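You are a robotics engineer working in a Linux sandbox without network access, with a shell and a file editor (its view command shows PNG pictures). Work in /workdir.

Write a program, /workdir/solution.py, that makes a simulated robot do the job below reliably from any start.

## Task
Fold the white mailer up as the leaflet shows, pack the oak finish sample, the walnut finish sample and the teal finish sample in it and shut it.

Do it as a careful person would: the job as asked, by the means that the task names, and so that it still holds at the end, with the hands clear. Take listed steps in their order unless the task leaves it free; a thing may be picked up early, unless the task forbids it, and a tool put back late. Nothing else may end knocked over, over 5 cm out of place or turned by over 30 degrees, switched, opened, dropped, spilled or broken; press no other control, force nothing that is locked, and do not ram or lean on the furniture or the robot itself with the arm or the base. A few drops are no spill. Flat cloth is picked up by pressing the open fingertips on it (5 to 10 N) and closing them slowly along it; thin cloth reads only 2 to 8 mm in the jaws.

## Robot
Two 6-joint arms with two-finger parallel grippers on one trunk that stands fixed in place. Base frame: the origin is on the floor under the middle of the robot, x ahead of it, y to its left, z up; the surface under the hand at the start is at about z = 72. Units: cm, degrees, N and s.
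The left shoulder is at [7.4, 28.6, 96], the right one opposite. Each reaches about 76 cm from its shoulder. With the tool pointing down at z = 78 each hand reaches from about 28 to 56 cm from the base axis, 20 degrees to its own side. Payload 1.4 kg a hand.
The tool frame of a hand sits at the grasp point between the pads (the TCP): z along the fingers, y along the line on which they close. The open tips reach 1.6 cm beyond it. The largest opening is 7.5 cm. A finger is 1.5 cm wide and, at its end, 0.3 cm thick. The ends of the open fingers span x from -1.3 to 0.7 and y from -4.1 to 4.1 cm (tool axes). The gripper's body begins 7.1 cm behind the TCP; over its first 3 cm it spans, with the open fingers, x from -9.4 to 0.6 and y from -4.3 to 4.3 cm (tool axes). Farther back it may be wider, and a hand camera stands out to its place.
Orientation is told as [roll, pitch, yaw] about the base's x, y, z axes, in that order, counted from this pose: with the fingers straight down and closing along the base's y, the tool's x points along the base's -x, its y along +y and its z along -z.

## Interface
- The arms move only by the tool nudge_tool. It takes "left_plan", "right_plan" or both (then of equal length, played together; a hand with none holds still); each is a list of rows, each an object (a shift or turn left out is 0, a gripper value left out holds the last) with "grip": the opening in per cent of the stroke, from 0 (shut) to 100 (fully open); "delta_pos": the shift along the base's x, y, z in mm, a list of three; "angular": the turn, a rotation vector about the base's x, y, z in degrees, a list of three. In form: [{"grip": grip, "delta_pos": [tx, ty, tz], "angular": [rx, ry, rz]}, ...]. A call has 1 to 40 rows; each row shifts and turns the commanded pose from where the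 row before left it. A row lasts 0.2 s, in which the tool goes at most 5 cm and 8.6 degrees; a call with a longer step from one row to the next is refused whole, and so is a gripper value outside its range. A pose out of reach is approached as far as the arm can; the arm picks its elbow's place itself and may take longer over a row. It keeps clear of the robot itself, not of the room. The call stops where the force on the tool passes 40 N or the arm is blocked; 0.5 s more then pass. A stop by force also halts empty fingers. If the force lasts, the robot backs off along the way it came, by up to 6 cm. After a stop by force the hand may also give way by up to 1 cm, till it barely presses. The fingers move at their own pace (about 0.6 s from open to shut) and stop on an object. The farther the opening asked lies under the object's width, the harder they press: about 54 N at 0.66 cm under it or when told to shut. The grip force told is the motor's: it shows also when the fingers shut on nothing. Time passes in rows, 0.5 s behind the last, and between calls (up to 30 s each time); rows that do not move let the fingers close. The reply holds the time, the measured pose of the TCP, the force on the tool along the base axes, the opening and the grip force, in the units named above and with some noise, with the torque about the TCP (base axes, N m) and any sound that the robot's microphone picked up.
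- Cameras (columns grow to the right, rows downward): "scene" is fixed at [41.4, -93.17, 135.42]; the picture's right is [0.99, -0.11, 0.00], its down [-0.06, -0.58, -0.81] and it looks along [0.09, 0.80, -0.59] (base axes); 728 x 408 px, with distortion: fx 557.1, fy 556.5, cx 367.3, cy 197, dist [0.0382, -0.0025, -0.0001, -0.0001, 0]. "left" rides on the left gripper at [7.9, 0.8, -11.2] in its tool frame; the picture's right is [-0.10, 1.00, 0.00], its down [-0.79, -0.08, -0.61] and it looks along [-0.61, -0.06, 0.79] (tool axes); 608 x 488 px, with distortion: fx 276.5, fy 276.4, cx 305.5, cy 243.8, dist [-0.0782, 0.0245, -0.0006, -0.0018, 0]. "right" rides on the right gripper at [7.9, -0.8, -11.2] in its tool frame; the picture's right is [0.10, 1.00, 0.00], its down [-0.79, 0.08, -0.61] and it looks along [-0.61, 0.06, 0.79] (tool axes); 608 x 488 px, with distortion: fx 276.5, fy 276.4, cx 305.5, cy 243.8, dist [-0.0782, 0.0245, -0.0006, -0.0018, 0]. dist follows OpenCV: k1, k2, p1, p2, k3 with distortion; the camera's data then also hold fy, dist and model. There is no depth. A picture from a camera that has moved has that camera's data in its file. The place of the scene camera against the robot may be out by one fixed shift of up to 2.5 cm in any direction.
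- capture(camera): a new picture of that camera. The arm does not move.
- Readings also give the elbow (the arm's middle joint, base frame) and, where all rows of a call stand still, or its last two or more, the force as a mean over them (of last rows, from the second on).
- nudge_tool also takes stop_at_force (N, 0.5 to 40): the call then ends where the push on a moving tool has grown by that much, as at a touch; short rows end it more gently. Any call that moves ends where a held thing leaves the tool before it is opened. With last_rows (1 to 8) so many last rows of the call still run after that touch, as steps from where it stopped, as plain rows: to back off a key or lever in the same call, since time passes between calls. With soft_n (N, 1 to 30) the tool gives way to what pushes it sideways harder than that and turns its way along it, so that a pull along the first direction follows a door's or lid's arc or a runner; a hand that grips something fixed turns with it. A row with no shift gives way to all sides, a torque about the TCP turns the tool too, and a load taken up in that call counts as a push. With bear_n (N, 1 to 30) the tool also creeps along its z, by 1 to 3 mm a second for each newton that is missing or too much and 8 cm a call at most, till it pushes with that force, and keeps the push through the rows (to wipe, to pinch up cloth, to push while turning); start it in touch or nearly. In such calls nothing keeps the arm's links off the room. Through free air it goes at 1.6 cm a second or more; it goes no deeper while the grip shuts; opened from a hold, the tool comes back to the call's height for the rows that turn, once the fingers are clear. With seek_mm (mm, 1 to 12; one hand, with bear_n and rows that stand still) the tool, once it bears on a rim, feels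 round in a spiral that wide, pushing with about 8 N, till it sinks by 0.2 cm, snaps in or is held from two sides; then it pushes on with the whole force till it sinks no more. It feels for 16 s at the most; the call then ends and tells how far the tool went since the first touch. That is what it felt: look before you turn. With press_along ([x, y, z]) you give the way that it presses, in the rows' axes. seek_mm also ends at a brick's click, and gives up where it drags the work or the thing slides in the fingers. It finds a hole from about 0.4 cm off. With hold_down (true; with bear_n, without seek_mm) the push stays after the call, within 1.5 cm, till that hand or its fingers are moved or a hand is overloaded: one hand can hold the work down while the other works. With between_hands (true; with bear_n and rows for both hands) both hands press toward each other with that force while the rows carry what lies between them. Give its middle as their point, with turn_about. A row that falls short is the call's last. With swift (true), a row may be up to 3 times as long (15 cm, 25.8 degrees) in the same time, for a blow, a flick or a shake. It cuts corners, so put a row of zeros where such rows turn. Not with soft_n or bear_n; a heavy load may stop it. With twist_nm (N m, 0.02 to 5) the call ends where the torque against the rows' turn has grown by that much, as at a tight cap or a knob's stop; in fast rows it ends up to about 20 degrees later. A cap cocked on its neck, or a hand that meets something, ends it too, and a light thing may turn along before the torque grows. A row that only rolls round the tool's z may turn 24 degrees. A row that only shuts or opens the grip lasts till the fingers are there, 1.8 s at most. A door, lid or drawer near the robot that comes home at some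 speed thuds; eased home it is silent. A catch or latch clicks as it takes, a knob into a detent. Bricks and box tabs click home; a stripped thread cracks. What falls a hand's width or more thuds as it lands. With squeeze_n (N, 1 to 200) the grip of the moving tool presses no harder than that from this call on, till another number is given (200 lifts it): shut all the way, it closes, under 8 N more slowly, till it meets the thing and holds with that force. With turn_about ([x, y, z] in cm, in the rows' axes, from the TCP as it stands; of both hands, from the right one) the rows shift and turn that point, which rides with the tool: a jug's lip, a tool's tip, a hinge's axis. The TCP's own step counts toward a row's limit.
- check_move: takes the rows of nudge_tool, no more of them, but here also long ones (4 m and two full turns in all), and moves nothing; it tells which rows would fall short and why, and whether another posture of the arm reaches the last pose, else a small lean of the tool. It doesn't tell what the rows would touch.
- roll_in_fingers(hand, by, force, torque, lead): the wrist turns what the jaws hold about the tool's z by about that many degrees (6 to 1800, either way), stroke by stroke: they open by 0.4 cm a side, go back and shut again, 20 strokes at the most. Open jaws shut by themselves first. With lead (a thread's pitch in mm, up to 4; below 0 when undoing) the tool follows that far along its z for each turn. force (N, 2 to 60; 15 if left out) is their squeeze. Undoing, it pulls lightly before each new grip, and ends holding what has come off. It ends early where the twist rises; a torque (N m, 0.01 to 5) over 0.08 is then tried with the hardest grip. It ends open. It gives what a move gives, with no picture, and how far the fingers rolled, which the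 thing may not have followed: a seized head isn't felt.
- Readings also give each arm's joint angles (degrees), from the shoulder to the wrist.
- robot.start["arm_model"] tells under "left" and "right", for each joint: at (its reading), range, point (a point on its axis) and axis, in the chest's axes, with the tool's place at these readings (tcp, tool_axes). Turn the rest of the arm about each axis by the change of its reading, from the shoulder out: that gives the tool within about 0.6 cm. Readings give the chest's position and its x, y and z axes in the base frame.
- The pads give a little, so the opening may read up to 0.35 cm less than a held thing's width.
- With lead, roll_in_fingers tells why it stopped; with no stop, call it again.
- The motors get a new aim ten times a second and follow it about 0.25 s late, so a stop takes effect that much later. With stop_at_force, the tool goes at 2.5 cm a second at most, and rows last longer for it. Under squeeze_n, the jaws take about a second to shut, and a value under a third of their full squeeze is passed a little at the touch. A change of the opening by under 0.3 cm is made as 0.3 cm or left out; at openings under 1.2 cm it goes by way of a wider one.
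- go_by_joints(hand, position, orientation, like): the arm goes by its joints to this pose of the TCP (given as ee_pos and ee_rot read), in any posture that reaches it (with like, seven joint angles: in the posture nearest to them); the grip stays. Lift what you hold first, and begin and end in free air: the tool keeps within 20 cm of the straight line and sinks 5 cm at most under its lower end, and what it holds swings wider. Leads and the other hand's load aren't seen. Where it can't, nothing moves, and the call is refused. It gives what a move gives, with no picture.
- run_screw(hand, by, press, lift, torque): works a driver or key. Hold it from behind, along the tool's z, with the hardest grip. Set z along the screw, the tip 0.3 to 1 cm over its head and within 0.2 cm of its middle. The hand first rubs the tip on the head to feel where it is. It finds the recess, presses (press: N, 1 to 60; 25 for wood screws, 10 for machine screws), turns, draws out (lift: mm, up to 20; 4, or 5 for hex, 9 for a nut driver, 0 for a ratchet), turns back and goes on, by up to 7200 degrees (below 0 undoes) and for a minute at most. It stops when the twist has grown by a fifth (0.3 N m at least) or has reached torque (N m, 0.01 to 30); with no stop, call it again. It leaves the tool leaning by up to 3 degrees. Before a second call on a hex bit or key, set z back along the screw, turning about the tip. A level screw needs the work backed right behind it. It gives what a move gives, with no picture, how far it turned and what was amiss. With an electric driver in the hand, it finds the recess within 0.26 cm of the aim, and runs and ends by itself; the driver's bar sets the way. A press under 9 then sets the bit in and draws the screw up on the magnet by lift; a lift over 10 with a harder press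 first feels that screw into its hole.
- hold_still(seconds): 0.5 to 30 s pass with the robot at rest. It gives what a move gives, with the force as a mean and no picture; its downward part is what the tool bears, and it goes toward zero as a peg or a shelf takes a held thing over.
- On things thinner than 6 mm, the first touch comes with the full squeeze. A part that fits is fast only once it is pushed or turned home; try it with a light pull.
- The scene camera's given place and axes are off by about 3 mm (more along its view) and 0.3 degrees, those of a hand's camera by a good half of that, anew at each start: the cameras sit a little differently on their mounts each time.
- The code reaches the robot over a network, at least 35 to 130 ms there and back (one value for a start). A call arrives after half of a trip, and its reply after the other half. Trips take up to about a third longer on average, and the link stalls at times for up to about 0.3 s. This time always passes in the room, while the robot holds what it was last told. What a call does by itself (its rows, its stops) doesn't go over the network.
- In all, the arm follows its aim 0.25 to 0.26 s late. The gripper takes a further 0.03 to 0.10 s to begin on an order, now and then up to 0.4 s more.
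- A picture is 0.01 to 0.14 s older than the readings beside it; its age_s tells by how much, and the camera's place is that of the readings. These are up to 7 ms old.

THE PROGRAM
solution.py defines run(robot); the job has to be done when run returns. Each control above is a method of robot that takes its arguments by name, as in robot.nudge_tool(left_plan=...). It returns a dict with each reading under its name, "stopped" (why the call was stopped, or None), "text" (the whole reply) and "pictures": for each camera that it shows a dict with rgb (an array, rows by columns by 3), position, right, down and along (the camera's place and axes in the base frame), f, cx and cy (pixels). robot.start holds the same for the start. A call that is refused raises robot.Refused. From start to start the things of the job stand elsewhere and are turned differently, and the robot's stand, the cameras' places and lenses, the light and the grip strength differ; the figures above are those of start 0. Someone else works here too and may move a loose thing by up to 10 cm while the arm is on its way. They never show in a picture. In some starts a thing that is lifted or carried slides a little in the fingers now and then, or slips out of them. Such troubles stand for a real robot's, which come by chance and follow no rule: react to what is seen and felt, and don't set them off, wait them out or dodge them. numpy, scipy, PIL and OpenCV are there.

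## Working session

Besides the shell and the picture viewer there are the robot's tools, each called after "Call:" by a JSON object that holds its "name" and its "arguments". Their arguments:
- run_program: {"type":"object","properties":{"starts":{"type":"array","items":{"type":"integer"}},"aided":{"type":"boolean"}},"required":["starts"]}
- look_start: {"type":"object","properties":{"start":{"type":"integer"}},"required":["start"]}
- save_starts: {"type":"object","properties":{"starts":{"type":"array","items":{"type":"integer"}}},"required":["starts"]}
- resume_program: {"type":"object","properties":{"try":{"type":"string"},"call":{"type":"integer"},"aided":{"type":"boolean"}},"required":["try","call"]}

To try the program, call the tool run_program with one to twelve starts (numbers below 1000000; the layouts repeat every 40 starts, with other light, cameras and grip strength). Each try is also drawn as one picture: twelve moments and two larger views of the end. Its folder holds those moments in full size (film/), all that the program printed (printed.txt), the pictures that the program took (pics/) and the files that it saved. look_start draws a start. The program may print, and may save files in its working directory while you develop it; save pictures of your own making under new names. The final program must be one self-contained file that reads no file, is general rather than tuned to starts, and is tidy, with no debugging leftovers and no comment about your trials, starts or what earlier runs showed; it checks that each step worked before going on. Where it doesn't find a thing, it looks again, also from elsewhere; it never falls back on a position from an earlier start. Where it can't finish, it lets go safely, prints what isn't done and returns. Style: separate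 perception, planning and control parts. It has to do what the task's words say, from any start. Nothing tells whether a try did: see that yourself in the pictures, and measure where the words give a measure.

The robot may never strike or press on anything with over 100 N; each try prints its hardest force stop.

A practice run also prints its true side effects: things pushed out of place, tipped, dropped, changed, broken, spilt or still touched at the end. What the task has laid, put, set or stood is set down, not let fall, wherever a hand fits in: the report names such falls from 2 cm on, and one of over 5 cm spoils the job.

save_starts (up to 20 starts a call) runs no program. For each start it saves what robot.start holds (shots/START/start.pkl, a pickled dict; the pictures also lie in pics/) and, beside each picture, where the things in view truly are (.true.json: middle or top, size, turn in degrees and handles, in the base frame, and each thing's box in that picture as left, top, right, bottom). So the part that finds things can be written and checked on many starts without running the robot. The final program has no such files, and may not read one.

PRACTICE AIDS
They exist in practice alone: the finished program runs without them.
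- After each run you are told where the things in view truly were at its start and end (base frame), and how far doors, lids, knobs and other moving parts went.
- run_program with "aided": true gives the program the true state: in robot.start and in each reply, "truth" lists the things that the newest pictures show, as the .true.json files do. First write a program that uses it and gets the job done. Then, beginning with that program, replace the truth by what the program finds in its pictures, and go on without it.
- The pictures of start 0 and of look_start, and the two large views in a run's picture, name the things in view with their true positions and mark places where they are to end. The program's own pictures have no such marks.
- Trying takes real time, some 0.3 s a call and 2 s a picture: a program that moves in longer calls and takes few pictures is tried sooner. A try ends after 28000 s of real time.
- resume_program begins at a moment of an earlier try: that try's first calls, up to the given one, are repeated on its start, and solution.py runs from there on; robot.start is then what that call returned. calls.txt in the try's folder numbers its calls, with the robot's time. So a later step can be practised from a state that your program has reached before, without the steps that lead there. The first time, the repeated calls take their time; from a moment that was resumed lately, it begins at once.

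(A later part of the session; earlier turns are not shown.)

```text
truly, parts that move: white mailer front wall turns from 90 (shut) to 0 (open) degrees: 0 at the start, -0.1 to 136.8 on the way, 89.4 at the end; white mailer right front ear turns from 90 (shut) to 0 (open) degrees: -0 at the start, -4.1 to 150.6 on the way, 89.5 at the end; white mailer right outer wall turns from 90 (shut) to 0 (open) degrees: -0 at the start, -0.2 to 90.4 on the way, 89.6 at the end; white mailer left front ear turns from 90 (shut) to 0 (open) degrees: -0 at the start, -4.1 to 150.4 on the way, 89.5 at the end; white mailer right wall top turns from 90 (shut) to 0 (open) degrees: 0 at the start, 0 to 98.1 on the way, 81.3 at the end; white mailer back wall turns from 90 (shut) to 0 (open) degrees: -0 at the start, -0 to 153.9 on the way, 89.1 at the end; white mailer right inner wall turns from 90 (shut) to 0 (open) degrees: 0 at the start, 0 to 105.7 on the way, 98 at the end; white mailer left outer wall turns from 90 (shut) to 0 (open) degrees: -0 at the start, -0.2 to 90.4 on the way, 89.6 at the end

start 11: the program ran to its end; ended at 577 s after 336 calls; force stops 0; side effects: walnut finish sample is still touched; picture: runs/088_start11/film.png
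truly, at the start (base frame, cm): white mailer middle [28.0, 16.7, 72.1], turned -123.0 degrees; oak finish sample middle [40.8, -14.6, 74.2], turned 85.0 degrees; white mailer inside top [28.3, 16.5, 72.3], turned -123.0 degrees; walnut finish sample middle [31.9, -13.8, 74.2], turned 85.0 degrees; teal finish sample middle [22.9, -13.1, 74.2], turned 85.0 degrees; sample board middle [31.9, -13.8, 72.7], turned 85.0 degrees; white mailer right lid wing middle [36.6, -2.3, 72.1], turned to 0.0 degrees (shut 90.0, open 0.0); white mailer right back ear middle [28.7, 1.9, 72.1], turned to 0.0 degrees (shut 90.0, open 0.0); white mailer tuck flap middle [49.7, 2.4, 72.1], turned to -0.0 degrees (shut 90.0, open 0.0); white mailer lid middle [42.7, 7.0, 72.1], turned to -0.0 degrees (shut 90.0, open 0.0); white mailer back wall middle [35.4, 11.8, 72.1], turned to -0.0 degrees (shut 90.0, open 0.0); white mailer front wall middle [20.6, 21.6, 72.1], turned to 0.0 degrees (shut 90.0, open 0.0); white mailer left outer wall middle [35.2, 27.6, 72.1], turned to -0.0 degrees (shut 90.0, open 0.0); white mailer right inner wall middle [16.9, -0.2, 72.1], turned to 0.0 degrees (shut 90.0, open 0.0); white mailer right wall top middle [18.8, 2.8, 72.1], turned to -0.0 degrees (shut 90.0, open 0.0); white mailer right outer wall middle [20.8, 5.8, 72.1], turned to -0.0 degrees (shut 90.0, open 0.0)
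truly, at the end (base frame, cm): white mailer middle [41.2, 7.2, 72.1], turned -90.0 degrees; oak finish sample middle [41.5, 6.0, 73.1], turned 1.0 degrees; white mailer inside top [41.6, 7.2, 72.3], turned -90.0 degrees; walnut finish sample middle [39.1, -9.8, 81.4], turned 29.0 degrees; teal finish sample middle [22.9, -13.1, 74.2], turned 85.0 degrees; white mailer right wall top middle [41.3, -2.3, 78.7], turned to 84.0 degrees (shut 90.0, open 0.0); white mailer right outer wall middle [41.3, -2.7, 75.4], turned to 89.6 degrees (shut 90.0, open 0.0); white mailer right lid wing middle [47.2, -3.9, 84.2], turned to 0.1 degrees (shut 90.0, open 0.0); white mailer right inner wall middle [41.3, -2.0, 75.5], turned to 95.3 degrees (shut 90.0, open 0.0); sample board middle [31.9, -13.8, 72.7], turned 85.0 degrees; white mailer left lid wing middle [44.8, 15.8, 84.3], turned to 92.2 degrees (shut 90.0, open 0.0); white mailer left wall top middle [41.2, 16.7, 78.7], turned to 81.8 degrees (shut 90.0, open 0.0); white mailer left outer wall middle [41.2, 17.0, 75.4], turned to 89.6 degrees (shut 90.0, open 0.0); white mailer left inner wall middle [41.2, 16.3, 75.6], turned to 97.5 degrees (shut 90.0, open 0.0); white mailer front wall middle [35.6, 7.2, 75.4], turned to 89.3 degrees (shut 90.0, open 0.0); white mailer left back ear middle [44.4, 16.7, 75.3], turned to 89.5 degrees (shut 90.0, open 0.0)
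truly, parts that move: white mailer right lid wing turns from 90 (shut) to 0 (open) degrees: 0 at the start, 0 to 0.1 on the way, 0.1 at the end; white mailer right back ear turns from 90 (shut) to 0 (open) degrees: 0 at the start, -47.8 to 154 on the way, 89.5 at the end; white mailer tuck flap turns from 90 (shut) to 0 (open) degrees: -0 at the start, -0 to -0 on the way, -0 at the end; white mailer lid turns from 90 (shut) to 0 (open) degrees: -0 at the start, -5.1 to 0.8 on the way, -1.4 at the end; white mailer back wall turns from 90 (shut) to 0 (open) degrees: -0 at the start, -0 to 153.1 on the way, 89 at the end; white mailer front wall turns from 90 (shut) to 0 (open) degrees: 0 at the start, -0.3 to 138.5 on the way, 89.3 at the end; white mailer left outer wall turns from 90 (shut) to 0 (open) degrees: -0 at the start, -0.2 to 90.4 on the way, 89.6 at the end; white mailer right inner wall turns from 90 (shut) to 0 (open) degrees: 0 at the start, 0 to 109.4 on the way, 95.3 at the end

start 13: the program ran to its end; ended at 707 s after 373 calls; force stops 0; side effects: none; picture: runs/088_start13/film.png
truly, at the start (base frame, cm): white mailer middle [39.5, 10.1, 72.1], turned -109.0 degrees; oak finish sample middle [33.3, -23.6, 74.2], turned -79.0 degrees; white mailer inside top [39.9, 10.0, 72.3], turned -109.0 degrees; walnut finish sample middle [42.2, -21.9, 74.2], turned -79.0 degrees; teal finish sample middle [51.0, -20.2, 74.2], turned -79.0 degrees; white mailer front wall middle [31.1, 13.0, 72.1], turned to 0.0 degrees (shut 90.0, open 0.0); white mailer right front ear middle [27.3, 1.7, 72.1], turned to -0.0 degrees (shut 90.0, open 0.0); white mailer right outer wall middle [35.2, -2.2, 72.1], turned to -0.0 degrees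 (shut 90.0, open 0.0); white mailer right wall top middle [34.0, -5.6, 72.1], turned to 0.0 degrees (shut 90.0, open 0.0); white mailer back wall middle [47.9, 7.2, 72.1], turned to -0.0 degrees (shut 90.0, open 0.0); white mailer right back ear middle [43.8, -4.1, 72.1], turned to 0.0 degrees (shut 90.0, open 0.0); white mailer right inner wall middle [32.8, -9.0, 72.1], turned to 0.0 degrees (shut 90.0, open 0.0); white mailer left front ear middle [35.2, 24.3, 72.1], turned to -0.0 degrees (shut 90.0, open 0.0); white mailer left outer wall middle [43.9, 22.5, 72.1], turned to -0.0 degrees (shut 90.0, open 0.0); sample board middle [42.2, -21.9, 72.7], turned -79.0 degrees; white mailer left back ear middle [51.8, 18.5, 72.1], turned to 0.0 degrees (shut 90.0, open 0.0)
truly, at the end (base frame, cm): white mailer middle [47.5, 6.1, 72.1], turned -70.0 degrees; oak finish sample middle [48.0, 5.3, 73.1], turned -160.0 degrees; walnut finish sample middle [48.0, 5.5, 74.7], turned -160.0 degrees; teal finish sample middle [48.1, 5.6, 76.3], turned -160.0 degrees; white mailer left lid wing middle [44.2, 14.1, 79.8], turned to 90.7 degrees (shut 90.0, open 0.0); white mailer tuck flap middle [41.7, 3.9, 83.9], turned to 54.6 degrees (shut 90.0, open 0.0); white mailer right lid wing middle [50.1, -2.0, 79.8], turned to 96.2 degrees (shut 90.0, open 0.0); white mailer left wall top middle [44.2, 15.0, 78.7], turned to 85.2 degrees (shut 90.0, open 0.0); white mailer right wall top middle [50.8, -2.9, 78.7], turned to 81.1 degrees (shut 90.0, open 0.0); white mailer lid middle [48.5, 6.4, 81.8], turned to 54.5 degrees (shut 90.0, open 0.0); white mailer left outer wall middle [44.1, 15.3, 75.4], turned to 89.6 degrees (shut 90.0, open 0.0); white mailer left inner wall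 middle [44.3, 14.6, 75.5], turned to 94.1 degrees (shut 90.0, open 0.0); white mailer right inner wall middle [50.7, -2.5, 75.6], turned to 98.2 degrees (shut 90.0, open 0.0); white mailer right outer wall middle [50.9, -3.2, 75.4], turned to 89.6 degrees (shut 90.0, open 0.0); white mailer front wall middle [42.2, 4.1, 75.4], turned to 90.8 degrees (shut 90.0, open 0.0); white mailer back wall middle [52.8, 8.0, 75.4], turned to 90.8 degrees (shut 90.0, open 0.0)
truly, parts that move: white mailer front wall turns from 90 (shut) to 0 (open) degrees: 0 at the start, -0.2 to 135.3 on the way, 90.8 at the end; white mailer right front ear turns from 90 (shut) to 0 (open) degrees: -0 at the start, -1.7 to 149.8 on the way, 89.5 at the end; white mailer right outer wall turns from 90 (shut) to 0 (open) degrees: -0 at the start, -0.2 to 90.4 on the way, 89.6 at the end; white mailer right wall top turns from 90 (shut) to 0 (open) degrees: 0 at the start, 0 to 98.1 on the way, 81.1 at the end; white mailer back wall turns from 90 (shut) to 0 (open) degrees: -0 at the start, -0 to 154.2 on the way, 90.8 at the end; white mailer right back ear turns from 90 (shut) to 0 (open) degrees: 0 at the start, -51.7 to 156.6 on the way, 89.5 at the end; white mailer right inner wall turns from 90 (shut) to 0 (open) degrees: 0 at the start, 0 to 107.7 on the way, 98.2 at the end; white mailer left front ear turns from 90 (shut) to 0 (open) degrees: -0 at the start, -1.7 to 150.6 on the way, 89.5 at the end

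start 17: the program ran to its end; ended at 711 s after 388 calls; force stops 0; side effects: none; picture: runs/088_start17/film.png
truly, at the start (base frame, cm): white mailer middle [29.3, 15.9, 72.1], turned -51.0 degrees; oak finish sample middle [29.0, -17.0, 74.2], turned -73.0 degrees; white mailer inside top [29.6, 16.2, 72.3], turned -51.0 degrees; walnut finish sample middle [37.6, -14.4, 74.2], turned -73.0 degrees; teal finish sample middle [46.2, -11.8, 74.2], turned -73.0 degrees; sample board middle [37.6, -14.4, 72.7], turned -73.0 degrees; white mailer front wall middle [22.4, 10.4, 72.1], turned to 0.0 degrees (shut 90.0, open 0.0); white mailer back wall middle [36.3, 21.5, 72.1], turned to -0.0 degrees (shut 90.0, open 0.0); white mailer right outer wall middle [37.5, 5.7, 72.1], turned to -0.0 degrees (shut 90.0, open 0.0); white mailer right front ear middle [30.0, 1.1, 72.1], turned to -0.0 degrees (shut 90.0, open 0.0); white mailer right back ear middle [43.7, 12.0, 72.1], turned to 0.0 degrees (shut 90.0, open 0.0); white mailer right wall top middle [39.8, 2.9, 72.1], turned to 0.0 degrees (shut 90.0, open 0.0); white mailer left outer wall middle [21.2, 26.1, 72.1], turned to -0.0 degrees (shut 90.0, open 0.0); white mailer left front ear middle [15.0, 19.8, 72.1], turned to -0.0 degrees (shut 90.0, open 0.0); white mailer left back ear middle [28.7, 30.8, 72.1], turned to 0.0 degrees (shut 90.0, open 0.0); white mailer right inner wall middle [42.0, 0.1, 72.1], turned to 0.0 degrees (shut 90.0, open 0.0)
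truly, at the end (base frame, cm): white mailer middle [38.2, 9.3, 72.1], turned -88.0 degrees; oak finish sample middle [39.2, 8.1, 73.1], turned -178.0 degrees; white mailer inside top [38.6, 9.3, 72.3], turned -88.0 degrees; walnut finish sample middle [39.3, 8.1, 74.7], turned -178.0 degrees; teal finish sample middle [39.0, 8.3, 76.3], turned -177.0 degrees; white mailer right wall top middle [38.6, -0.2, 78.7], turned to 82.7 degrees (shut 90.0, open 0.0); white mailer right lid wing middle [39.5, 0.8, 82.6], turned to 93.0 degrees (shut 90.0, open 0.0); white mailer left lid wing middle [38.8, 17.9, 82.6], turned to 92.7 degrees (shut 90.0, open 0.0); white mailer tuck flap middle [36.1, 9.2, 88.9], turned to 57.3 degrees (shut 90.0, open 0.0); white mailer right inner wall middle [38.6, 0.2, 75.5], turned to 96.6 degrees (shut 90.0, open 0.0); white mailer right outer wall middle [38.6, -0.5, 75.4], turned to 89.6 degrees (shut 90.0, open 0.0); white mailer front wall middle [32.5, 9.1, 75.4], turned to 89.8 degrees (shut 90.0, open 0.0); white mailer left wall top middle [37.8, 18.8, 78.7], turned to 88.2 degrees (shut 90.0, open 0.0); white mailer lid middle [41.3, 9.4, 83.6], turned to 24.6 degrees (shut 90.0, open 0.0); white mailer left outer wall middle [37.8, 19.1, 75.4], turned to 89.6 degrees (shut 90.0, open 0.0); white mailer left inner wall middle [37.8, 18.4, 75.5], turned to 91.2 degrees (shut 90.0, open 0.0)
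truly, parts that move: white mailer front wall turns from 90 (shut) to 0 (open) degrees: 0 at the start, -0.4 to 134.6 on the way, 89.8 at the end; white mailer back wall turns from 90 (shut) to 0 (open) degrees: -0 at the start, -0 to 153 on the way, 91.2 at the end; white mailer right outer wall turns from 90 (shut) to 0 (open) degrees: -0 at the start, -0.2 to 90.4 on the way, 89.6 at the end; white mailer right front ear turns from 90 (shut) to 0 (open) degrees: -0 at the start, -0.6 to 150.3 on the way, 89.5 at the end; white mailer right back ear turns from 90 (shut) to 0 (open) degrees: 0 at the start, -47.2 to 155 on the way, 89.5 at the end; white mailer right wall top turns from 90 (shut) to 0 (open) degrees: 0 at the start, 0 to 98.1 on the way, 82.7 at the end; white mailer left outer wall turns from 90 (shut) to 0 (open) degrees: -0 at the start, -0.2 to 90.4 on the way, 89.6 at the end; white mailer left front ear turns from 90 (shut) to 0 (open) degrees: -0 at the start, -0.6 to 148.5 on the way, 89.5 at the end

start 28: the program ran to its end; ended at 829 s after 468 calls; force stops 0; side effects: none; picture: runs/088_start28/film.png
truly, at the start (base frame, cm): white mailer middle [35.7, 16.0, 72.1], turned -92.0 degrees; oak finish sample middle [31.5, -16.7, 74.2], turned -98.0 degrees; white mailer inside top [36.1, 15.9, 72.3], turned -92.0 degrees; walnut finish sample middle [40.4, -17.9, 74.2], turned -98.0 degrees; teal finish sample middle [49.3, -19.1, 74.2], turned -98.0 degrees; white mailer back wall middle [44.6, 15.7, 72.1], turned to -0.0 degrees (shut 90.0, open 0.0); white mailer front wall middle [26.8, 16.2, 72.1], turned to 0.0 degrees (shut 90.0, open 0.0); white mailer right outer wall middle [35.2, 2.9, 72.1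], turned to -0.0 degrees (shut 90.0, open 0.0); white mailer right inner wall middle [35.0, -4.2, 72.1], turned to 0.0 degrees (shut 90.0, open 0.0); white mailer right back ear middle [44.0, 3.7, 72.1], turned to 0.0 degrees (shut 90.0, open 0.0); sample board middle [40.4, -17.9, 72.7], turned -98.0 degrees; white mailer right front ear middle [26.5, 4.2, 72.1], turned to -0.0 degrees (shut 90.0, open 0.0); white mailer left outer wall middle [36.1, 29.0, 72.1], turned to -0.0 degrees (shut 90.0, open 0.0); white mailer right wall top middle [35.1, -0.7, 72.1], turned to 0.0 degrees (shut 90.0, open 0.0); white mailer left back ear middle [44.8, 27.7, 72.1], turned to 0.0 degrees (shut 90.0, open 0.0); white mailer left front ear middle [27.3, 28.2, 72.1], turned to -0.0 degrees (shut 90.0, open 0.0)
truly, at the end (base frame, cm): white mailer middle [34.6, 5.9, 72.1], turned -64.0 degrees; oak finish sample middle [36.1, 5.7, 73.1], turned -154.0 degrees; white mailer inside top [35.0, 6.1, 72.3], turned -64.0 degrees; walnut finish sample middle [36.2, 5.8, 74.7], turned -154.0 degrees; teal finish sample middle [36.3, 6.0, 76.3], turned -154.0 degrees; white mailer right lid wing middle [40.3, -1.6, 83.2], turned to 77.6 degrees (shut 90.0, open 0.0); white mailer left lid wing middle [32.6, 14.4, 83.2], turned to 93.6 degrees (shut 90.0, open 0.0); white mailer tuck flap middle [34.6, 5.9, 90.5], turned to 45.3 degrees (shut 90.0, open 0.0); white mailer right wall top middle [38.7, -2.7, 78.7], turned to 82.5 degrees (shut 90.0, open 0.0); white mailer left wall top middle [30.5, 14.5, 78.7], turned to 84.4 degrees (shut 90.0, open 0.0); white mailer lid middle [38.3, 7.7, 83.9], turned to 18.2 degrees (shut 90.0, open 0.0); white mailer right inner wall middle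 [38.6, -2.4, 75.5], turned to 96.8 degrees (shut 90.0, open 0.0); white mailer right outer wall middle [38.9, -3.0, 75.4], turned to 89.6 degrees (shut 90.0, open 0.0); white mailer left inner wall middle [30.6, 14.1, 75.5], turned to 94.9 degrees (shut 90.0, open 0.0); white mailer left outer wall middle [30.3, 14.8, 75.4], turned to 89.6 degrees (shut 90.0, open 0.0); white mailer front wall middle [29.5, 3.4, 75.4], turned to 89.7 degrees (shut 90.0, open 0.0)
truly, parts that move: white mailer back wall turns from 90 (shut) to 0 (open) degrees: -0 at the start, -0 to 151.9 on the way, 88.9 at the end; white mailer front wall turns from 90 (shut) to 0 (open) degrees: 0 at the start, -0.3 to 136.7 on the way, 89.7 at the end; white mailer right outer wall turns from 90 (shut) to 0 (open) degrees: -0 at the start, -0.2 to 90.4 on the way, 89.6 at the end; white mailer right inner wall turns from 90 (shut) to 0 (open) degrees: 0 at the start, 0 to 103.5 on the way, 96.8 at the end; white mailer right back ear turns from 90 (shut) to 0 (open) degrees: 0 at the start, -43.6 to 158.9 on the way, 89.5 at the end; white mailer right front ear turns from 90 (shut) to 0 (open) degrees: -0 at the start, -4 to 150.1 on the way, 89.5 at the end; white mailer left outer wall turns from 90 (shut) to 0 (open) degrees: -0 at the start, -0.2 to 90.4 on the way, 89.6 at the end; white mailer right wall top turns from 90 (shut) to 0 (open) degrees: 0 at the start, 0 to 98.2 on the way, 82.5 at the end

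start 33: the program ran to its end; ended at 743 s after 382 calls; force stops 0; side effects: none; picture: runs/088_start33/film.png
truly, at the start (base frame, cm): white mailer middle [37.1, 26.6, 72.1], turned -88.0 degrees; oak finish sample middle [51.9, -16.7, 74.2], turned 85.0 degrees; white mailer inside top [37.5, 26.6, 72.3], turned -88.0 degrees; walnut finish sample middle [42.9, -15.9, 74.2], turned 85.0 degrees; teal finish sample middle [34.0, -15.2, 74.2], turned 85.0 degrees; lipping strip middle [35.0, -60.0, 90.9], turned 90.0 degrees; white mailer right front ear middle [28.7, 14.3, 72.1], turned to -0.0 degrees (shut 90.0, open 0.0); white mailer right outer wall middle [37.5, 13.5, 72.1], turned to -0.0 degrees (shut 90.0, open 0.0); white mailer front wall middle [28.2, 26.3, 72.1], turned to 0.0 degrees (shut 90.0, open 0.0); white mailer right wall top middle [37.7, 9.9, 72.1], turned to 0.0 degrees (shut 90.0, open 0.0); white mailer right inner wall middle [37.8, 6.4, 72.1], turned to 0.0 degrees (shut 90.0, open 0.0); white mailer right back ear middle [46.3, 14.9, 72.1], turned to 0.0 degrees (shut 90.0, open 0.0); painted trim middle [58.0, -61.0, 90.9], turned 90.0 degrees; white mailer back wall middle [46.0, 26.9, 72.1], turned to -0.0 degrees (shut 90.0, open 0.0); white mailer left front ear middle [27.9, 38.3, 72.1], turned to -0.0 degrees (shut 90.0, open 0.0); white mailer left outer wall middle [36.7, 39.7, 72.1], turned to -0.0 degrees (shut 90.0, open 0.0)
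truly, at the end (base frame, cm): white mailer middle [47.9, 7.5, 72.1], turned -61.0 degrees; oak finish sample middle [48.4, 6.9, 73.1], turned 28.0 degrees; walnut finish sample middle [48.7, 7.0, 74.7], turned 28.0 degrees; white mailer left lid wing middle [43.6, 14.9, 79.8], turned to 94.0 degrees (shut 90.0, open 0.0); white mailer right lid wing middle [51.6, 0.0, 79.8], turned to 96.7 degrees (shut 90.0, open 0.0); white mailer tuck flap middle [42.6, 4.6, 83.7], turned to 58.5 degrees (shut 90.0, open 0.0); white mailer left wall top middle [43.4, 15.9, 78.7], turned to 89.2 degrees (shut 90.0, open 0.0); white mailer right wall top middle [52.5, -0.9, 78.7], turned to 82.1 degrees (shut 90.0, open 0.0); white mailer lid middle [48.8, 8.0, 81.8], turned to 54.4 degrees (shut 90.0, open 0.0); white mailer left outer wall middle [43.2, 16.2, 75.4], turned to 89.6 degrees (shut 90.0, open 0.0); white mailer right inner wall middle [52.3, -0.5, 75.5], turned to 97.2 degrees (shut 90.0, open 0.0); white mailer right outer wall middle [52.6, -1.1, 75.4], turned to 89.6 degrees (shut 90.0, open 0.0); white mailer front wall middle [43.0, 4.8, 75.4], turned to 90.8 degrees (shut 90.0, open 0.0); sample board middle [42.9, -15.9, 72.7], turned 85.0 degrees; white mailer back wall middle [52.8, 10.2, 75.4], turned to 90.8 degrees (shut 90.0, open 0.0); mailer leaflet middle [78.0, -17.4, 85.3], turned -84.0 degrees
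truly, parts that move: white mailer right front ear turns from 90 (shut) to 0 (open) degrees: -0 at the start, -5.7 to 149.8 on the way, 89.5 at the end; white mailer right outer wall turns from 90 (shut) to 0 (open) degrees: -0 at the start, -0.2 to 90.4 on the way, 89.6 at the end; white mailer front wall turns from 90 (shut) to 0 (open) degrees: 0 at the start, 0 to 137.7 on the way, 90.8 at the end; white mailer right wall top turns from 90 (shut) to 0 (open) degrees: 0 at the start, 0 to 98.2 on the way, 82.1 at the end; white mailer right inner wall turns from 90 (shut) to 0 (open) degrees: 0 at the start, 0 to 110.2 on the way, 97.2 at the end; white mailer right back ear turns from 90 (shut) to 0 (open) degrees: 0 at the start, -51.5 to 157 on the way, 89.5 at the end; white mailer back wall turns from 90 (shut) to 0 (open) degrees: -0 at the start, -0 to 154.1 on the way, 90.8 at the end; white mailer left front ear turns from 90 (shut) to 0 (open) degrees: -0 at the start, -5.7 to 149.9 on the way, 89.5 at the end

start 3: the program ran to its end; ended at 476 s after 265 calls; force stops 0; side effects: none; picture: runs/088_start3/film.png
truly, at the start (base frame, cm): white mailer middle [46.6, 13.2, 72.1], turned -79.0 degrees; oak finish sample middle [43.0, -28.7, 74.2], turned -65.0 degrees; white mailer inside top [47.0, 13.3, 72.3], turned -79.0 degrees; walnut finish sample middle [51.2, -24.9, 74.2], turned -65.0 degrees; teal finish sample middle [59.4, -21.2, 74.2], turned -65.0 degrees; white shop rag middle [20.0, -67.0, 90.3], its own corners [[12.8, -74.1, 90.1], [13.4, -74.2, 90.3], [13.5, -73.9, 90.4], [13.1, -73.4, 90.6]], 27% lying open; white mailer front wall middle [37.9, 11.5, 72.1], turned to 0.0 degrees (shut 90.0, open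 0.0); white mailer left front ear middle [35.7, 23.3, 72.1], turned to -0.0 degrees (shut 90.0, open 0.0); white mailer right front ear middle [40.4, -0.3, 72.1], turned to -0.0 degrees (shut 90.0, open 0.0); lipping strip middle [45.0, -70.0, 90.9], turned 90.0 degrees; white mailer left outer wall middle [44.1, 26.1, 72.1], turned to -0.0 degrees (shut 90.0, open 0.0); white mailer right outer wall middle [49.2, 0.4, 72.1], turned to -0.0 degrees (shut 90.0, open 0.0); white mailer left wall top middle [43.4, 29.6, 72.1], turned to 0.0 degrees (shut 90.0, open 0.0); white mailer right wall top middle [49.9, -3.2, 72.1], turned to 0.0 degrees (shut 90.0, open 0.0); white mailer back wall middle [55.4, 14.9, 72.1], turned to -0.0 degrees (shut 90.0, open 0.0); white mailer left inner wall middle [42.7, 33.0, 72.1], turned to 0.0 degrees (shut 90.0, open 0.0)
truly, at the end (base frame, cm): white mailer middle [41.8, 7.0, 72.1], turned -90.0 degrees; oak finish sample middle [43.0, -28.7, 74.2], turned -65.0 degrees; white mailer inside top [42.2, 7.0, 72.3], turned -90.0 degrees; walnut finish sample middle [51.2, -24.9, 74.2], turned -65.0 degrees; teal finish sample middle [59.4, -21.2, 74.2], turned -65.0 degrees; white mailer left lid wing middle [45.4, 15.8, 84.3], turned to 89.7 degrees (shut 90.0, open 0.0); white mailer left wall top middle [41.8, 16.6, 78.7], turned to 80.9 degrees (shut 90.0, open 0.0); white mailer right lid wing middle [47.9, -4.0, 84.2], turned to 0.1 degrees (shut 90.0, open 0.0); white mailer right wall top middle [41.9, -2.5, 78.7], turned to 82.9 degrees (shut 90.0, open 0.0); white mailer left outer wall middle [41.8, 16.9, 75.4], turned to 89.6 degrees (shut 90.0, open 0.0); white mailer left inner wall middle [41.8, 16.2, 75.6],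 turned to 98.4 degrees (shut 90.0, open 0.0); white mailer tuck flap middle [48.2, 7.1, 92.5], turned to -0.0 degrees (shut 90.0, open 0.0); white mailer right inner wall middle [41.9, -2.1, 75.5], turned to 96.4 degrees (shut 90.0, open 0.0); white mailer right outer wall middle [41.9, -2.8, 75.4], turned to 89.6 degrees (shut 90.0, open 0.0); white mailer left back ear middle [45.0, 16.6, 75.3], turned to 89.5 degrees (shut 90.0, open 0.0); white mailer lid middle [47.8, 7.1, 84.1], turned to -1.3 degrees (shut 90.0, open 0.0)
truly, parts that move: white mailer front wall turns from 90 (shut) to 0 (open) degrees: 0 at the start, -0.3 to 134.4 on the way, 89.3 at the end; white mailer left front ear turns from 90 (shut) to 0 (open) degrees: -0 at the start, -0.4 to 151.5 on the way, 89.5 at the end; white mailer right front ear turns from 90 (shut) to 0 (open) degrees: -0 at the start, -0.4 to 150.3 on the way, 89.5 at the end; white mailer left outer wall turns from 90 (shut) to 0 (open) degrees: -0 at the start, -0.2 to 90.4 on the way, 89.6 at the end; white mailer right outer wall turns from 90 (shut) to 0 (open) degrees: -0 at the start, -0.2 to 90.4 on the way, 89.6 at the end; white mailer left wall top turns from 90 (shut) to 0 (open) degrees: 0 at the start, 0 to 98.6 on the way, 80.9 at the end; white mailer right wall top turns from 90 (shut) to 0 (open) degrees: 0 at the start, 0 to 98.1 on the way, 82.9 at the end; white mailer back wall turns from 90 (shut) to 0 (open) degrees: -0 at the start, -0 to 154.2 on the way, 89 at the end

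start 9: the program ran to its end; ended at 271 s after 130 calls; force stops 0; side effects: sample mailer is still touched; picture: runs/088_start9/film.png
truly, at the start (base frame, cm): white mailer middle [40.6, 16.3, 72.1], turned -127.0 degrees; oak finish sample middle [54.9, -17.0, 74.2], turned 99.0 degrees; white mailer inside top [40.9, 16.1, 72.3], turned -127.0 degrees; walnut finish sample middle [46.0, -18.5, 74.2], turned 99.0 degrees; teal finish sample middle [37.1, -19.9, 74.2], turned 99.0 degrees; white shop rag middle [15.0, -62.0, 90.3], its own corners [[7.8, -69.1, 90.1], [8.4, -69.2, 90.3], [8.5, -68.9, 90.4], [8.1, -68.4, 90.6]], 27% lying open; lipping strip middle [40.0, -65.0, 90.9], turned 90.0 degrees; white mailer right front ear middle [26.4, 11.9, 72.1], turned to -0.0 degrees (shut 90.0, open 0.0); white mailer front wall middle [33.4, 21.6, 72.1], turned to 0.0 degrees (shut 90.0, open 0.0); white mailer right outer wall middle [32.8, 5.8, 72.1], turned to -0.0 degrees (shut 90.0, open 0.0); white mailer right wall top middle [30.6, 2.9, 72.1], turned to -0.0 degrees (shut 90.0, open 0.0); white mailer right inner wall middle [28.5, 0.1, 72.1], turned to 0.0 degrees (shut 90.0, open 0.0); white mailer right back ear middle [40.5, 1.4, 72.1], turned to 0.0 degrees (shut 90.0, open 0.0); white mailer back wall middle [47.7, 11.0, 72.1], turned to -0.0 degrees (shut 90.0, open 0.0); white mailer left front ear middle [40.7, 31.2, 72.1], turned to -0.0 degrees (shut 90.0, open 0.0); white mailer left outer wall middle [48.4, 26.8, 72.1], turned to -0.0 degrees (shut 90.0, open 0.0)
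truly, at the end (base frame, cm): white mailer middle [39.8, 13.1, 72.1], turned -14.0 degrees; oak finish sample middle [54.9, -17.0, 74.2], turned 99.0 degrees; white mailer inside top [39.9, 13.5, 72.3], turned -14.0 degrees; walnut finish sample middle [46.0, -18.5, 74.2], turned 99.0 degrees; teal finish sample middle [37.1, -19.9, 74.2], turned 99.0 degrees; white mailer back wall middle [41.5, 20.1, 75.0], turned to 61.6 degrees (shut 90.0, open 0.0); white mailer front wall middle [37.6, 4.5, 72.2], turned to 0.0 degrees (shut 90.0, open 0.0); white mailer right outer wall middle [52.5, 9.9, 72.2], turned to 0.0 degrees (shut 90.0, open 0.0); white mailer right back ear middle [53.2, 17.1, 74.9], turned to 0.1 degrees (shut 90.0, open 0.0); white mailer lid middle [42.5, 24.1, 82.7], turned to 0.2 degrees (shut 90.0, open 0.0); white mailer left outer wall middle [27.1, 16.2, 72.2], turned to 0.2 degrees (shut 90.0, open 0.0); white mailer left back ear middle [29.9, 22.9, 74.9], turned to 0.1 degrees (shut 90.0, open 0.0); white mailer right front ear middle [49.3, 1.7, 72.2], turned to 0.0 degrees (shut 90.0, open 0.0); white mailer left front ear middle [26.0, 7.5, 72.2], turned to 0.0 degrees (shut 90.0, open 0.0); white mailer right wall top middle [56.0, 9.0, 72.2], turned to 0.0 degrees (shut 90.0, open 0.0); white mailer left wall top middle [23.6, 17.1, 72.2], turned to 0.0 degrees (shut 90.0, open 0.0)
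truly, parts that move: white mailer right front ear turns from 90 (shut) to 0 (open) degrees: -0 at the start, -0 to -0 on the way, 0 at the end; white mailer front wall turns from 90 (shut) to 0 (open) degrees: 0 at the start, -0.1 to 9.9 on the way, 0 at the end; white mailer right outer wall turns from 90 (shut) to 0 (open) degrees: -0 at the start, -0.2 to 0.6 on the way, 0 at the end; white mailer right wall top turns from 90 (shut) to 0 (open) degrees: -0 at the start, -0 to -0 on the way, 0 at the end; white mailer right inner wall turns from 90 (shut) to 0 (open) degrees: 0 at the start, 0 to 0 on the way, -0 at the end; white mailer right back ear turns from 90 (shut) to 0 (open) degrees: 0 at the start, 0 to 0.1 on the way, 0.1 at the end; white mailer back wall turns from 90 (shut) to 0 (open) degrees: -0 at the start, -0 to 129.3 on the way, 61.6 at the end; white mailer left front ear turns from 90 (shut) to 0 (open) degrees: -0 at the start, -0 to -0 on the way, 0 at the end

start 20: the program ran to its end; ended at 581 s after 327 calls; force stops 0; side effects: none; picture: runs/088_start20/film.png
truly, at the start (base frame, cm): white mailer middle [48.8, 29.8, 72.1], turned -79.0 degrees; oak finish sample middle [59.1, -22.1, 74.2], turned 33.0 degrees; white mailer inside top [49.2, 29.9, 72.3], turned -79.0 degrees; walnut finish sample middle [54.2, -14.5, 74.2], turned 33.0 degrees; teal finish sample middle [49.3, -7.0, 74.2], turned 33.0 degrees; lipping strip middle [45.0, -60.0, 90.9], turned 90.0 degrees; white shop rag middle [20.0, -57.0, 90.3], its own corners [[12.8, -64.1, 90.1], [13.4, -64.2, 90.3], [13.5, -63.9, 90.4], [13.1, -63.4, 90.6]], 27% lying open; white mailer right front ear middle [42.5, 16.3, 72.1], turned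 to -0.0 degrees (shut 90.0, open 0.0); white mailer front wall middle [40.1, 28.0, 72.1], turned to 0.0 degrees (shut 90.0, open 0.0); white mailer right outer wall middle [51.3, 16.9, 72.1], turned to -0.0 degrees (shut 90.0, open 0.0); white mailer right wall top middle [52.1, 13.4, 72.1], turned to 0.0 degrees (shut 90.0, open 0.0); white mailer left front ear middle [37.8, 39.8, 72.1], turned to -0.0 degrees (shut 90.0, open 0.0); white mailer right inner wall middle [52.8, 10.0, 72.1], turned to 0.0 degrees (shut 90.0, open 0.0); painted trim middle [68.0, -61.0, 90.9], turned 90.0 degrees; white mailer left outer wall middle [46.2, 42.6, 72.1], turned to -0.0 degrees (shut 90.0, open 0.0); white mailer right back ear middle [59.7, 19.8, 72.1], turned to 0.0 degrees (shut 90.0, open 0.0)
truly, at the end (base frame, cm): white mailer middle [42.2, 9.3, 72.1], turned -72.0 degrees; oak finish sample middle [42.4, 8.2, 73.1], turned 18.0 degrees; white mailer inside top [42.6, 9.4, 72.3], turned -72.0 degrees; walnut finish sample middle [42.6, 8.1, 74.7], turned 17.0 degrees; teal finish sample middle [42.6, 8.6, 76.3], turned 18.0 degrees; white mailer left wall top middle [39.3, 18.4, 78.7], turned to 80.0 degrees (shut 90.0, open 0.0); white mailer left lid wing middle [43.0, 18.6, 84.3], turned to 92.4 degrees (shut 90.0, open 0.0); white mailer left outer wall middle [39.2, 18.7, 75.4], turned to 89.6 degrees (shut 90.0, open 0.0); white mailer left inner wall middle [39.4, 18.0, 75.6], turned to 99.2 degrees (shut 90.0, open 0.0); white mailer right lid wing middle [51.4, 0.6, 84.2], turned to -1.5 degrees (shut 90.0, open 0.0); white mailer right wall top middle [45.1, 0.2, 78.7], turned to 81.2 degrees (shut 90.0, open 0.0); white mailer front wall middle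 [36.8, 7.6, 75.4], turned to 89.5 degrees (shut 90.0, open 0.0); white mailer tuck flap middle [48.3, 11.2, 92.5], turned to 0.0 degrees (shut 90.0, open 0.0); white mailer right inner wall middle [45.0, 0.6, 75.6], turned to 98.0 degrees (shut 90.0, open 0.0); white mailer right outer wall middle [45.2, -0.1, 75.4], turned to 89.6 degrees (shut 90.0, open 0.0); white mailer lid middle [47.9, 11.1, 84.1], turned to -1.5 degrees (shut 90.0, open 0.0)
truly, parts that move: white mailer right front ear turns from 90 (shut) to 0 (open) degrees: -0 at the start, -0 to 150.8 on the way, 89.5 at the end; white mailer front wall turns from 90 (shut) to 0 (open) degrees: 0 at the start, -0.1 to 132.9 on the way, 89.5 at the end; white mailer right outer wall turns from 90 (shut) to 0 (open) degrees: -0 at the start, -0.2 to 90.4 on the way, 89.6 at the end; white mailer right wall top turns from 90 (shut) to 0 (open) degrees: 0 at the start, 0 to 98 on the way, 81.2 at the end; white mailer left front ear turns from 90 (shut) to 0 (open) degrees: -0 at the start, -0 to 149.8 on the way, 89.5 at the end; white mailer right inner wall turns from 90 (shut) to 0 (open) degrees: 0 at the start, 0 to 110.7 on the way, 98 at the end; white mailer left outer wall turns from 90 (shut) to 0 (open) degrees: -0 at the start, -1.4 to 90.4 on the way, 89.6 at the end; white mailer right back ear turns from 90 (shut) to 0 (open) degrees: 0 at the start, -53.6 to 144.7 on the way, 89.5 at the end

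start 36: the program ran to its end; ended at 505 s after 303 calls; force stops 0; side effects: none; picture: runs/088_start36/film.png
truly, at the start (base frame, cm): white mailer middle [41.2, 7.9, 72.1], turned -76.0 degrees; oak finish sample middle [62.5, -22.9, 74.2], turned 111.0 degrees; white mailer inside top [41.6, 8.0, 72.3], turned -76.0 degrees; walnut finish sample middle [54.1, -26.1, 74.2], turned 111.0 degrees; teal finish sample middle [45.7, -29.3, 74.2], turned 111.0 degrees; white shop rag middle [20.0, -67.0, 90.3], its own corners [[12.8, -74.1, 90.1], [13.4, -74.2, 90.3], [13.5, -73.9, 90.4], [13.1, -73.4, 90.6]], 27% lying open; white mailer front wall middle [32.6, 5.7, 72.1], turned to -0.0 degrees (shut 90.0, open 0.0); white mailer left front ear middle [29.8, 17.4, 72.1], turned to -0.0 degrees (shut 90.0, open 0.0); lipping strip middle [45.0, -70.0, 90.9], turned 90.0 degrees; white mailer right front ear middle [35.7, -5.9, 72.1], turned to -0.0 degrees (shut 90.0, open 0.0); white mailer left outer wall middle [38.1, 20.6, 72.1], turned to -0.0 degrees (shut 90.0, open 0.0); white mailer left wall top middle [37.2, 24.1, 72.1], turned to 0.0 degrees (shut 90.0, open 0.0); white mailer right outer wall middle [44.4, -4.8, 72.1], turned to -0.0 degrees (shut 90.0, open 0.0); white mailer left inner wall middle [36.3, 27.5, 72.1], turned to 0.0 degrees (shut 90.0, open 0.0); white mailer back wall middle [49.9, 10.1, 72.1], turned to -0.0 degrees (shut 90.0, open 0.0); white mailer right wall top middle [45.3, -8.3, 72.1], turned to 0.0 degrees (shut 90.0, open 0.0)
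truly, at the end (base frame, cm): white mailer middle [41.1, 7.3, 72.1], turned -89.0 degrees; oak finish sample middle [65.7, -21.3, 74.2], turned 115.0 degrees; white mailer inside top [41.5, 7.3, 72.3], turned -89.0 degrees; walnut finish sample middle [54.1, -26.1, 74.2], turned 111.0 degrees; teal finish sample middle [45.7, -29.3, 74.2], turned 111.0 degrees; white mailer left lid wing middle [44.6, 15.9, 84.3], turned to 94.7 degrees (shut 90.0, open 0.0); white mailer left wall top middle [40.9, 16.9, 78.7], turned to 84.2 degrees (shut 90.0, open 0.0); sample board middle [54.1, -26.1, 72.7], turned 111.0 degrees; white mailer left outer wall middle [40.9, 17.2, 75.4], turned to 89.6 degrees (shut 90.0, open 0.0); white mailer left inner wall middle [40.9, 16.5, 75.5], turned to 95.1 degrees (shut 90.0, open 0.0); white mailer left back ear middle [44.1, 16.9, 75.3], turned to 89.5 degrees (shut 90.0, open 0.0); white mailer tuck flap middle [47.5, 7.5, 92.5], turned to 0.0 degrees (shut 90.0, open 0.0); white mailer lid middle [47.1, 7.5, 84.1], turned to -1.3 degrees (shut 90.0, open 0.0); white mailer front wall middle [35.5, 7.2, 75.4], turned to 89.3 degrees (shut 90.0, open 0.0); mailer leaflet middle [90.7, -29.9, 85.3], turned -76.0 degrees; white mailer back wall middle [46.9, 7.5, 75.4], turned to 89.0 degrees (shut 90.0, open 0.0)
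truly, parts that move: white mailer front wall turns from 90 (shut) to 0 (open) degrees: -0 at the start, -0.1 to 135.5 on the way, 89.3 at the end; white mailer left front ear turns from 90 (shut) to 0 (open) degrees: -0 at the start, -2.1 to 151.3 on the way, 89.5 at the end; white mailer right front ear turns from 90 (shut) to 0 (open) degrees: -0 at the start, -2.1 to 150.8 on the way, 89.5 at the end; white mailer left outer wall turns from 90 (shut) to 0 (open) degrees: -0 at the start, -0 to 90.4 on the way, 89.6 at the end; white mailer left wall top turns from 90 (shut) to 0 (open) degrees: 0 at the start, 0 to 98.2 on the way, 84.2 at the end; white mailer right outer wall turns from 90 (shut) to 0 (open) degrees: -0 at the start, -0.2 to 90.4 on the way, 89.6 at the end; white mailer left inner wall turns from 90 (shut) to 0 (open) degrees: 0 at the start, 0 to 110.5 on the way, 95.1 at the end; white mailer back wall turns from 90 (shut) to 0 (open) degrees: -0 at the start, -0 to 154.6 on the way, 89 at the end
```

```bash
cd /workdir; cat sm.sh lg.sh; for s in 0 5 7 11 13 17 28 33 3 9 20 36; do echo "--- $s"; grep -E '!!|RECOVER|END|Error' runs/088_start$s/log.txt | cut -c1-170; cat runs/088_start$s/printed.txt | cut -c1-200; done
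```

```text
#!/bin/bash
# sm.sh RUN : steps, looks and troubles of each start
for d in /workdir/runs/$(printf %03d $1)_start${2:-*}; do echo "#### ${d##*/}"; grep -E '^(== .*RECOVER|!!|END|Traceback|LOOK.*FAILED)|stopped|short by' $d/log.txt | cut -c1-${W:-200}; done
#!/bin/bash
# lg.sh RUN_START [from step] [to step]
d=$(ls -d /workdir/runs/$(printf %03d ${1%%_*})_start${1##*_} ); awk -v a=${2:-0} -v b=${3:-99} '/^== /{s=$2} s>=a&&s<=b' $d/log.txt | cut -c1-${W:-230}
--- 0
!! TROUBLE the mailer was not found
== 22 RECOVER call 323
!! TROUBLE a pose was out of reach
== 22 RECOVER call 341
!! TROUBLE a pose was out of reach
== 22 RECOVER call 358
END t 622 cpu 32 bw=91 fw=89 lfe=90 rfe=89 lbe=90 rbe=90 low=90 lwt=80 riw=98 row=90 rwt=83 liw=98 lw=90 lid=24 rw=95 tuck=59
--- 5
!! TROUBLE the lid stands at 55 degrees
== 22 RECOVER call 334
!! TROUBLE a pose is out of reach
== 22 RECOVER call 340
!! TROUBLE a pose is out of reach
== 22 RECOVER call 346
END t 643 cpu 37 bw=91 fw=91 lbe=91 rbe=89 rfe=90 low=89 lwt=81 riw=98 row=89 rwt=82 lfe=89 liw=100 lw=92 lid=54 rw=96 tuck=55
--- 7
!! TROUBLE a pose is out of reach
== 17 RECOVER call 259
!! TROUBLE a pose is out of reach
== 18 RECOVER call 287
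!! TROUBLE a pose is out of reach
== 18 RECOVER call 300
END t 515 cpu 29 bw=89 fw=88 lfe=90 rfe=90 lbe=90 rbe=89 low=88 lwt=81 riw=98 row=90 rwt=81 liw=98 lw=91 lid=-2
--- 11
!! TROUBLE the mailer was not found
== 16 RECOVER call 307
== 16 RECOVER call 318
!! TROUBLE the mailer was not found
== 17 RECOVER call 336
END t 577 cpu 39 bw=89 fw=88 lfe=90 rfe=90 lbe=90 rbe=89 low=89 lwt=81 riw=96 row=89 rwt=84 liw=98 lw=92 lid=-2
--- 13
!! TROUBLE the lid stands at 56 degrees
== 22 RECOVER call 337
!! TROUBLE the lid stands at 55 degrees
== 22 RECOVER call 367
!! TROUBLE a pose is out of reach
== 22 RECOVER call 373
END t 705 cpu 41 bw=91 fw=90 lbe=89 rbe=91 rfe=90 low=89 lwt=86 riw=98 row=90 rwt=81 lfe=90 liw=94 lw=91 lid=54 rw=96 tuck=55
--- 17
!! TROUBLE the mailer was not found
== 22 RECOVER call 350
!! TROUBLE a pose was out of reach
== 22 RECOVER call 368
!! TROUBLE a pose was out of reach
== 22 RECOVER call 388
END t 711 cpu 33 bw=90 fw=88 lbe=90 rbe=90 rfe=90 low=90 lwt=88 riw=97 row=89 rwt=82 lfe=89 liw=90 lw=93 lid=25 rw=93 tuck=58
--- 28
!! TROUBLE the blank does not follow the fingers
== 1 RECOVER call 79
!! TROUBLE the lid stands at 27 degrees
== 22 RECOVER call 462
!! TROUBLE a pose is out of reach
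== 22 RECOVER call 468
END t 827 cpu 48 bw=89 fw=89 lfe=89 rfe=90 lbe=89 rbe=89 low=90 lwt=84 riw=97 row=90 rwt=82 liw=95 lw=94 lid=18 rw=78 tuck=45
--- 33
!! TROUBLE the mailer was not found
== 22 RECOVER call 346
!! TROUBLE the lid stands at 82 degrees
== 22 RECOVER call 376
!! TROUBLE a pose is out of reach
== 22 RECOVER call 382
END t 740 cpu 40 bw=91 fw=91 lfe=89 rfe=90 lbe=90 rbe=91 low=90 lwt=89 riw=98 row=90 rwt=82 liw=90 lw=94 lid=54 rw=97 tuck=58
--- 3
!! TROUBLE a pose is out of reach
== 16 RECOVER call 242
!! TROUBLE a pose is out of reach
== 16 RECOVER call 255
!! TROUBLE a pose is out of reach
== 16 RECOVER call 265
END t 476 cpu 28 bw=90 fw=89 lbe=90 rbe=90 rfe=89 low=90 lwt=80 riw=96 row=89 rwt=83 lfe=89 liw=100 lw=90 lid=-2
--- 9
!! TROUBLE the front wall stands at -1 degrees
== 3 RECOVER call 86
!! TROUBLE the front wall stands at -0 degrees
== 3 RECOVER call 108
!! TROUBLE the front wall stands at -0 degrees
== 3 RECOVER call 130
END t 271 cpu 21 bw=62 fw=0
--- 20
!! TROUBLE a pose was out of reach
== 19 RECOVER call 304
!! TROUBLE a pose was out of reach
== 19 RECOVER call 317
!! TROUBLE a pose was out of reach
== 19 RECOVER call 327
END t 581 cpu 29 bw=90 fw=89 lbe=90 rbe=90 rfe=90 low=90 lwt=80 riw=98 row=90 rwt=81 lfe=90 liw=99 lw=92 lid=-2 rw=-2
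--- 36
!! TROUBLE the oak sample was not found
== 16 RECOVER call 265
!! TROUBLE the oak sample was not found
== 16 RECOVER call 289
!! TROUBLE a pose is out of reach
== 16 RECOVER call 303
END t 504 cpu 28 bw=89 fw=89 lbe=90 rbe=90 rfe=90 low=89 lwt=84 riw=96 row=89 rwt=83 lfe=89 liw=96 lw=95 lid=-2
```

```bash
cd /workdir; ls -ld --time-style=full-iso runs/088_start*/log.txt runs/088_start*/film.png solution.py| cut -c30-
```

```text
442 1970-01-01 00:00:00.000000000 +0000 runs/088_start0/film.png
831 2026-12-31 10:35:52.845684812 +0000 runs/088_start0/log.txt
134 1970-01-01 00:00:00.000000000 +0000 runs/088_start11/film.png
197 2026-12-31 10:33:57.828229682 +0000 runs/088_start11/log.txt
421 1970-01-01 00:00:00.000000000 +0000 runs/088_start13/film.png
830 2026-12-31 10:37:57.178202570 +0000 runs/088_start13/log.txt
958 1970-01-01 00:00:00.000000000 +0000 runs/088_start17/film.png
682 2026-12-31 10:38:21.521858183 +0000 runs/088_start17/log.txt
139 1970-01-01 00:00:00.000000000 +0000 runs/088_start20/film.png
323 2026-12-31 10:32:55.330663501 +0000 runs/088_start20/log.txt
003 1970-01-01 00:00:00.000000000 +0000 runs/088_start28/film.png
585 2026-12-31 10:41:58.156395587 +0000 runs/088_start28/log.txt
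431 1970-01-01 00:00:00.000000000 +0000 runs/088_start3/film.png
547 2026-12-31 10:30:27.185317496 +0000 runs/088_start3/log.txt
602 1970-01-01 00:00:00.000000000 +0000 runs/088_start33/film.png
503 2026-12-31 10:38:51.226309009 +0000 runs/088_start33/log.txt
382 1970-01-01 00:00:00.000000000 +0000 runs/088_start36/film.png
243 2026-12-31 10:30:46.771548275 +0000 runs/088_start36/log.txt
200 1970-01-01 00:00:00.000000000 +0000 runs/088_start5/film.png
585 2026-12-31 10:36:32.012439249 +0000 runs/088_start5/log.txt
703 1970-01-01 00:00:00.000000000 +0000 runs/088_start7/film.png
566 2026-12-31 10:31:13.260930715 +0000 runs/088_start7/log.txt
386 1970-01-01 00:00:00.000000000 +0000 runs/088_start9/film.png
648 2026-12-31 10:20:50.232706112 +0000 runs/088_start9/log.txt
202 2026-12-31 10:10:49.298346812 +0000 solution.py
```

```bash
cd /workdir; W=200 ./lg.sh 88_0 22 22 | head -60
```

```text
== 22 shut_lid call 313
544#314 lower_lid:1611 R[-9.8 -9.5 10.9]l55
546#315 let_go:1252 L[-1.8 9.4 5.2]l54 o0.9
548#316 let_go:1253 L[-1.6 9.4 5.4]l54 o3.0 liw=98
549#317 let_go:1254 L[-5.3 9.3 9.8]l55 o3.0
553#318 lower_lid:1615 L[7.2 -0.3 19.7]l52 R[-6.4 -1.4 3.6]l55
554#319 lower_lid:1617 L[7.3 -0.2 16.8]l51 tuck=70
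557#320 lower_lid:1618 L[-0.1 -0.3 13.9]l52 lid=41 tuck=59
560#321 lower_lid:1619 L[2.6 -0.5 10.6]l42 bw=91 lid=43
561#322 guide_tuc:1634 R[-10.8 -3.4 10.9]l55 lid=26 B[-1.9 -0.2 1.2]
LOOK 43 right FAILED [41.7 6.8 1.] B[-1.9 -0.2 1.2] lid 48/26 tuck 61/59
!! TROUBLE the mailer was not found
== 22 RECOVER call 323
563#324 let_go:1252 L[2.5 -0.4 10.6]l42 lid=23
565#325 let_go:1253 L[2.8 -0.5 10.6]l42 o3.0 B[-2.2 -0.2 1.9]
566#326 let_go:1254 L[2.3 2.8 15.5]l41 o3.0 lid=22
568#327 withdraw:968 L[-4.7 9.8 27.]l41 o3.0
570#328 withdraw:969 L[-6.8 11.8 19.]l11 o7.5
570#329 let_go:1252 R[-10.8 -3.5 10.8]l55
572#330 let_go:1253 R[-10.9 -3.5 10.7]l55 o3.0
573#331 let_go:1254 R[-12.5 -7.1 15.2]l55 o3.0
574#332 withdraw:968 R[-12.5 -9.9 17.1]l55 o3.0
579#333 withdraw:969 R[-7.1 -11.8 19.1]l11 o7.5
LOOK 44 left share 0.96 score 159 [39.4 6.5 2.5] B[0.1 0.1 0.4] lid 24/22 tuck 59/59
LOOK 45 right share 0.95 score 152 [39.5 6.6 2.3] B[0. -0. 0.5] lid 24/22 tuck 59/59
== 22 shut_lid call 335
588#336 lower_lid:1611 R[-9.9 -9.5 11.]l55 B[-0. 0.3 -0.6]
592#337 lower_lid:1615 L[2.8 -0.5 18.7]l52 R[-6.4 -1.5 3.6]l55
593#338 lower_lid:1617 L[3.1 -0.1 15.7]l51e[0.1 0.3 -0.4]
596#339 lower_lid:1618 L[-0.3 -0.3 13.5]l51 lid=43
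598#340 lower_lid:1619 L[2.3 -0.4 10.6]l42 lid=45
600#341 guide_tuc:1634 R[-10.5 -3.2 9.8]l55e[0.5 0.3 -1.2] right hand out of reach, approached as far as the arm can: row 3 (row 3: the arm would meet the robot's body; short by 1.1 cm and 0.0 degrees
!! TROUBLE a pose was out of reach
== 22 RECOVER call 341
601#342 let_go:1252 L[3. -0.6 10.8]l43e[0.6 -0.3 0.2] lid=30 B[-0.8 0.3 -1.2]
602#343 let_go:1253 L[3.1 -0.8 11.2]l43e[0.7 -0.4 0.6] o3.0 B[-1.1 0.4 -0.6]
603#344 let_go:1254 L[2.2 2.8 15.5]l41 o3.0 lid=24 B[-1.5 0.7 0.5]
605#345 withdraw:968 L[-4.8 9.8 27.]l41 o3.0
607#346 withdraw:969 L[-7. 11.9 19.]l11 o7.5
608#347 let_go:1252 R[-10.5 -3.2 9.8]l55
610#348 let_go:1253 R[-10.5 -3.4 9.7]l55 o3.0
611#349 let_go:1254 R[-10.6 -3.4 9.9]l55e[1.7 3.5 -4.2] o3.0 right hand out of reach, approached as far as the arm can: row 1 (row 1: the arm would meet the robot's body; short by 1.7 cm and 0.0 degre
612#350 let_go:1252 R[-10.5 -3.4 10.]l55 o3.0
613#351 let_go:1253 R[-10.5 -3.4 10.]l55 o5.0
614#352 let_go:1254 R[-10.5 -3.4 10.]l55e[1.9 3.7 -4.3] o5.0 right hand out of reach, approached as far as the arm can: row 1 (row 1: the arm would meet the robot's body; short by 2.0 cm and 0.0 degre
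615#353 let_go:1252 R[-10.5 -3.4 10.]l55 o5.0
616#354 let_go:1253 R[-10.4 -3.4 10.1]l55 o7.0
617#355 let_go:1254 R[-10.4 -3.4 10.1]l55e[1.9 3.7 -4.2] o7.0 right hand out of reach, approached as far as the arm can: row 1 (row 1: the arm would meet the robot's body; short by 2.1 cm and 0.0 degr
LOOK 46 left share 0.92 score 128 [37.9 7.1 2.7] B[0. 0.1 0.1] lid 26/24 tuck 58/59
LOOK 47 right share 0.90 score 67 [37.9 7.1 2.5] B[0.1 0.1 0.3] lid 25/24 tuck 59/59
== 22 shut_lid call 357
622#358 lower_lid:1611 R[-9.2 -6.3 10.8]l56e[0.8 3.2 -0.2] right hand out of reach, approached as far as the arm can: row 3 (row 3: the arm would meet the robot's body; short by 0.8 cm and 0.0 degrees
!! TROUBLE a pose was out of reach
== 22 RECOVER call 358
END t 622 cpu 32 bw=91 fw=89 lfe=90 rfe=89 lbe=90 rbe=90 low=90 lwt=80 riw=98 row=90 rwt=83 liw=98 lw=90 lid=24 rw=95 tuck=59
```

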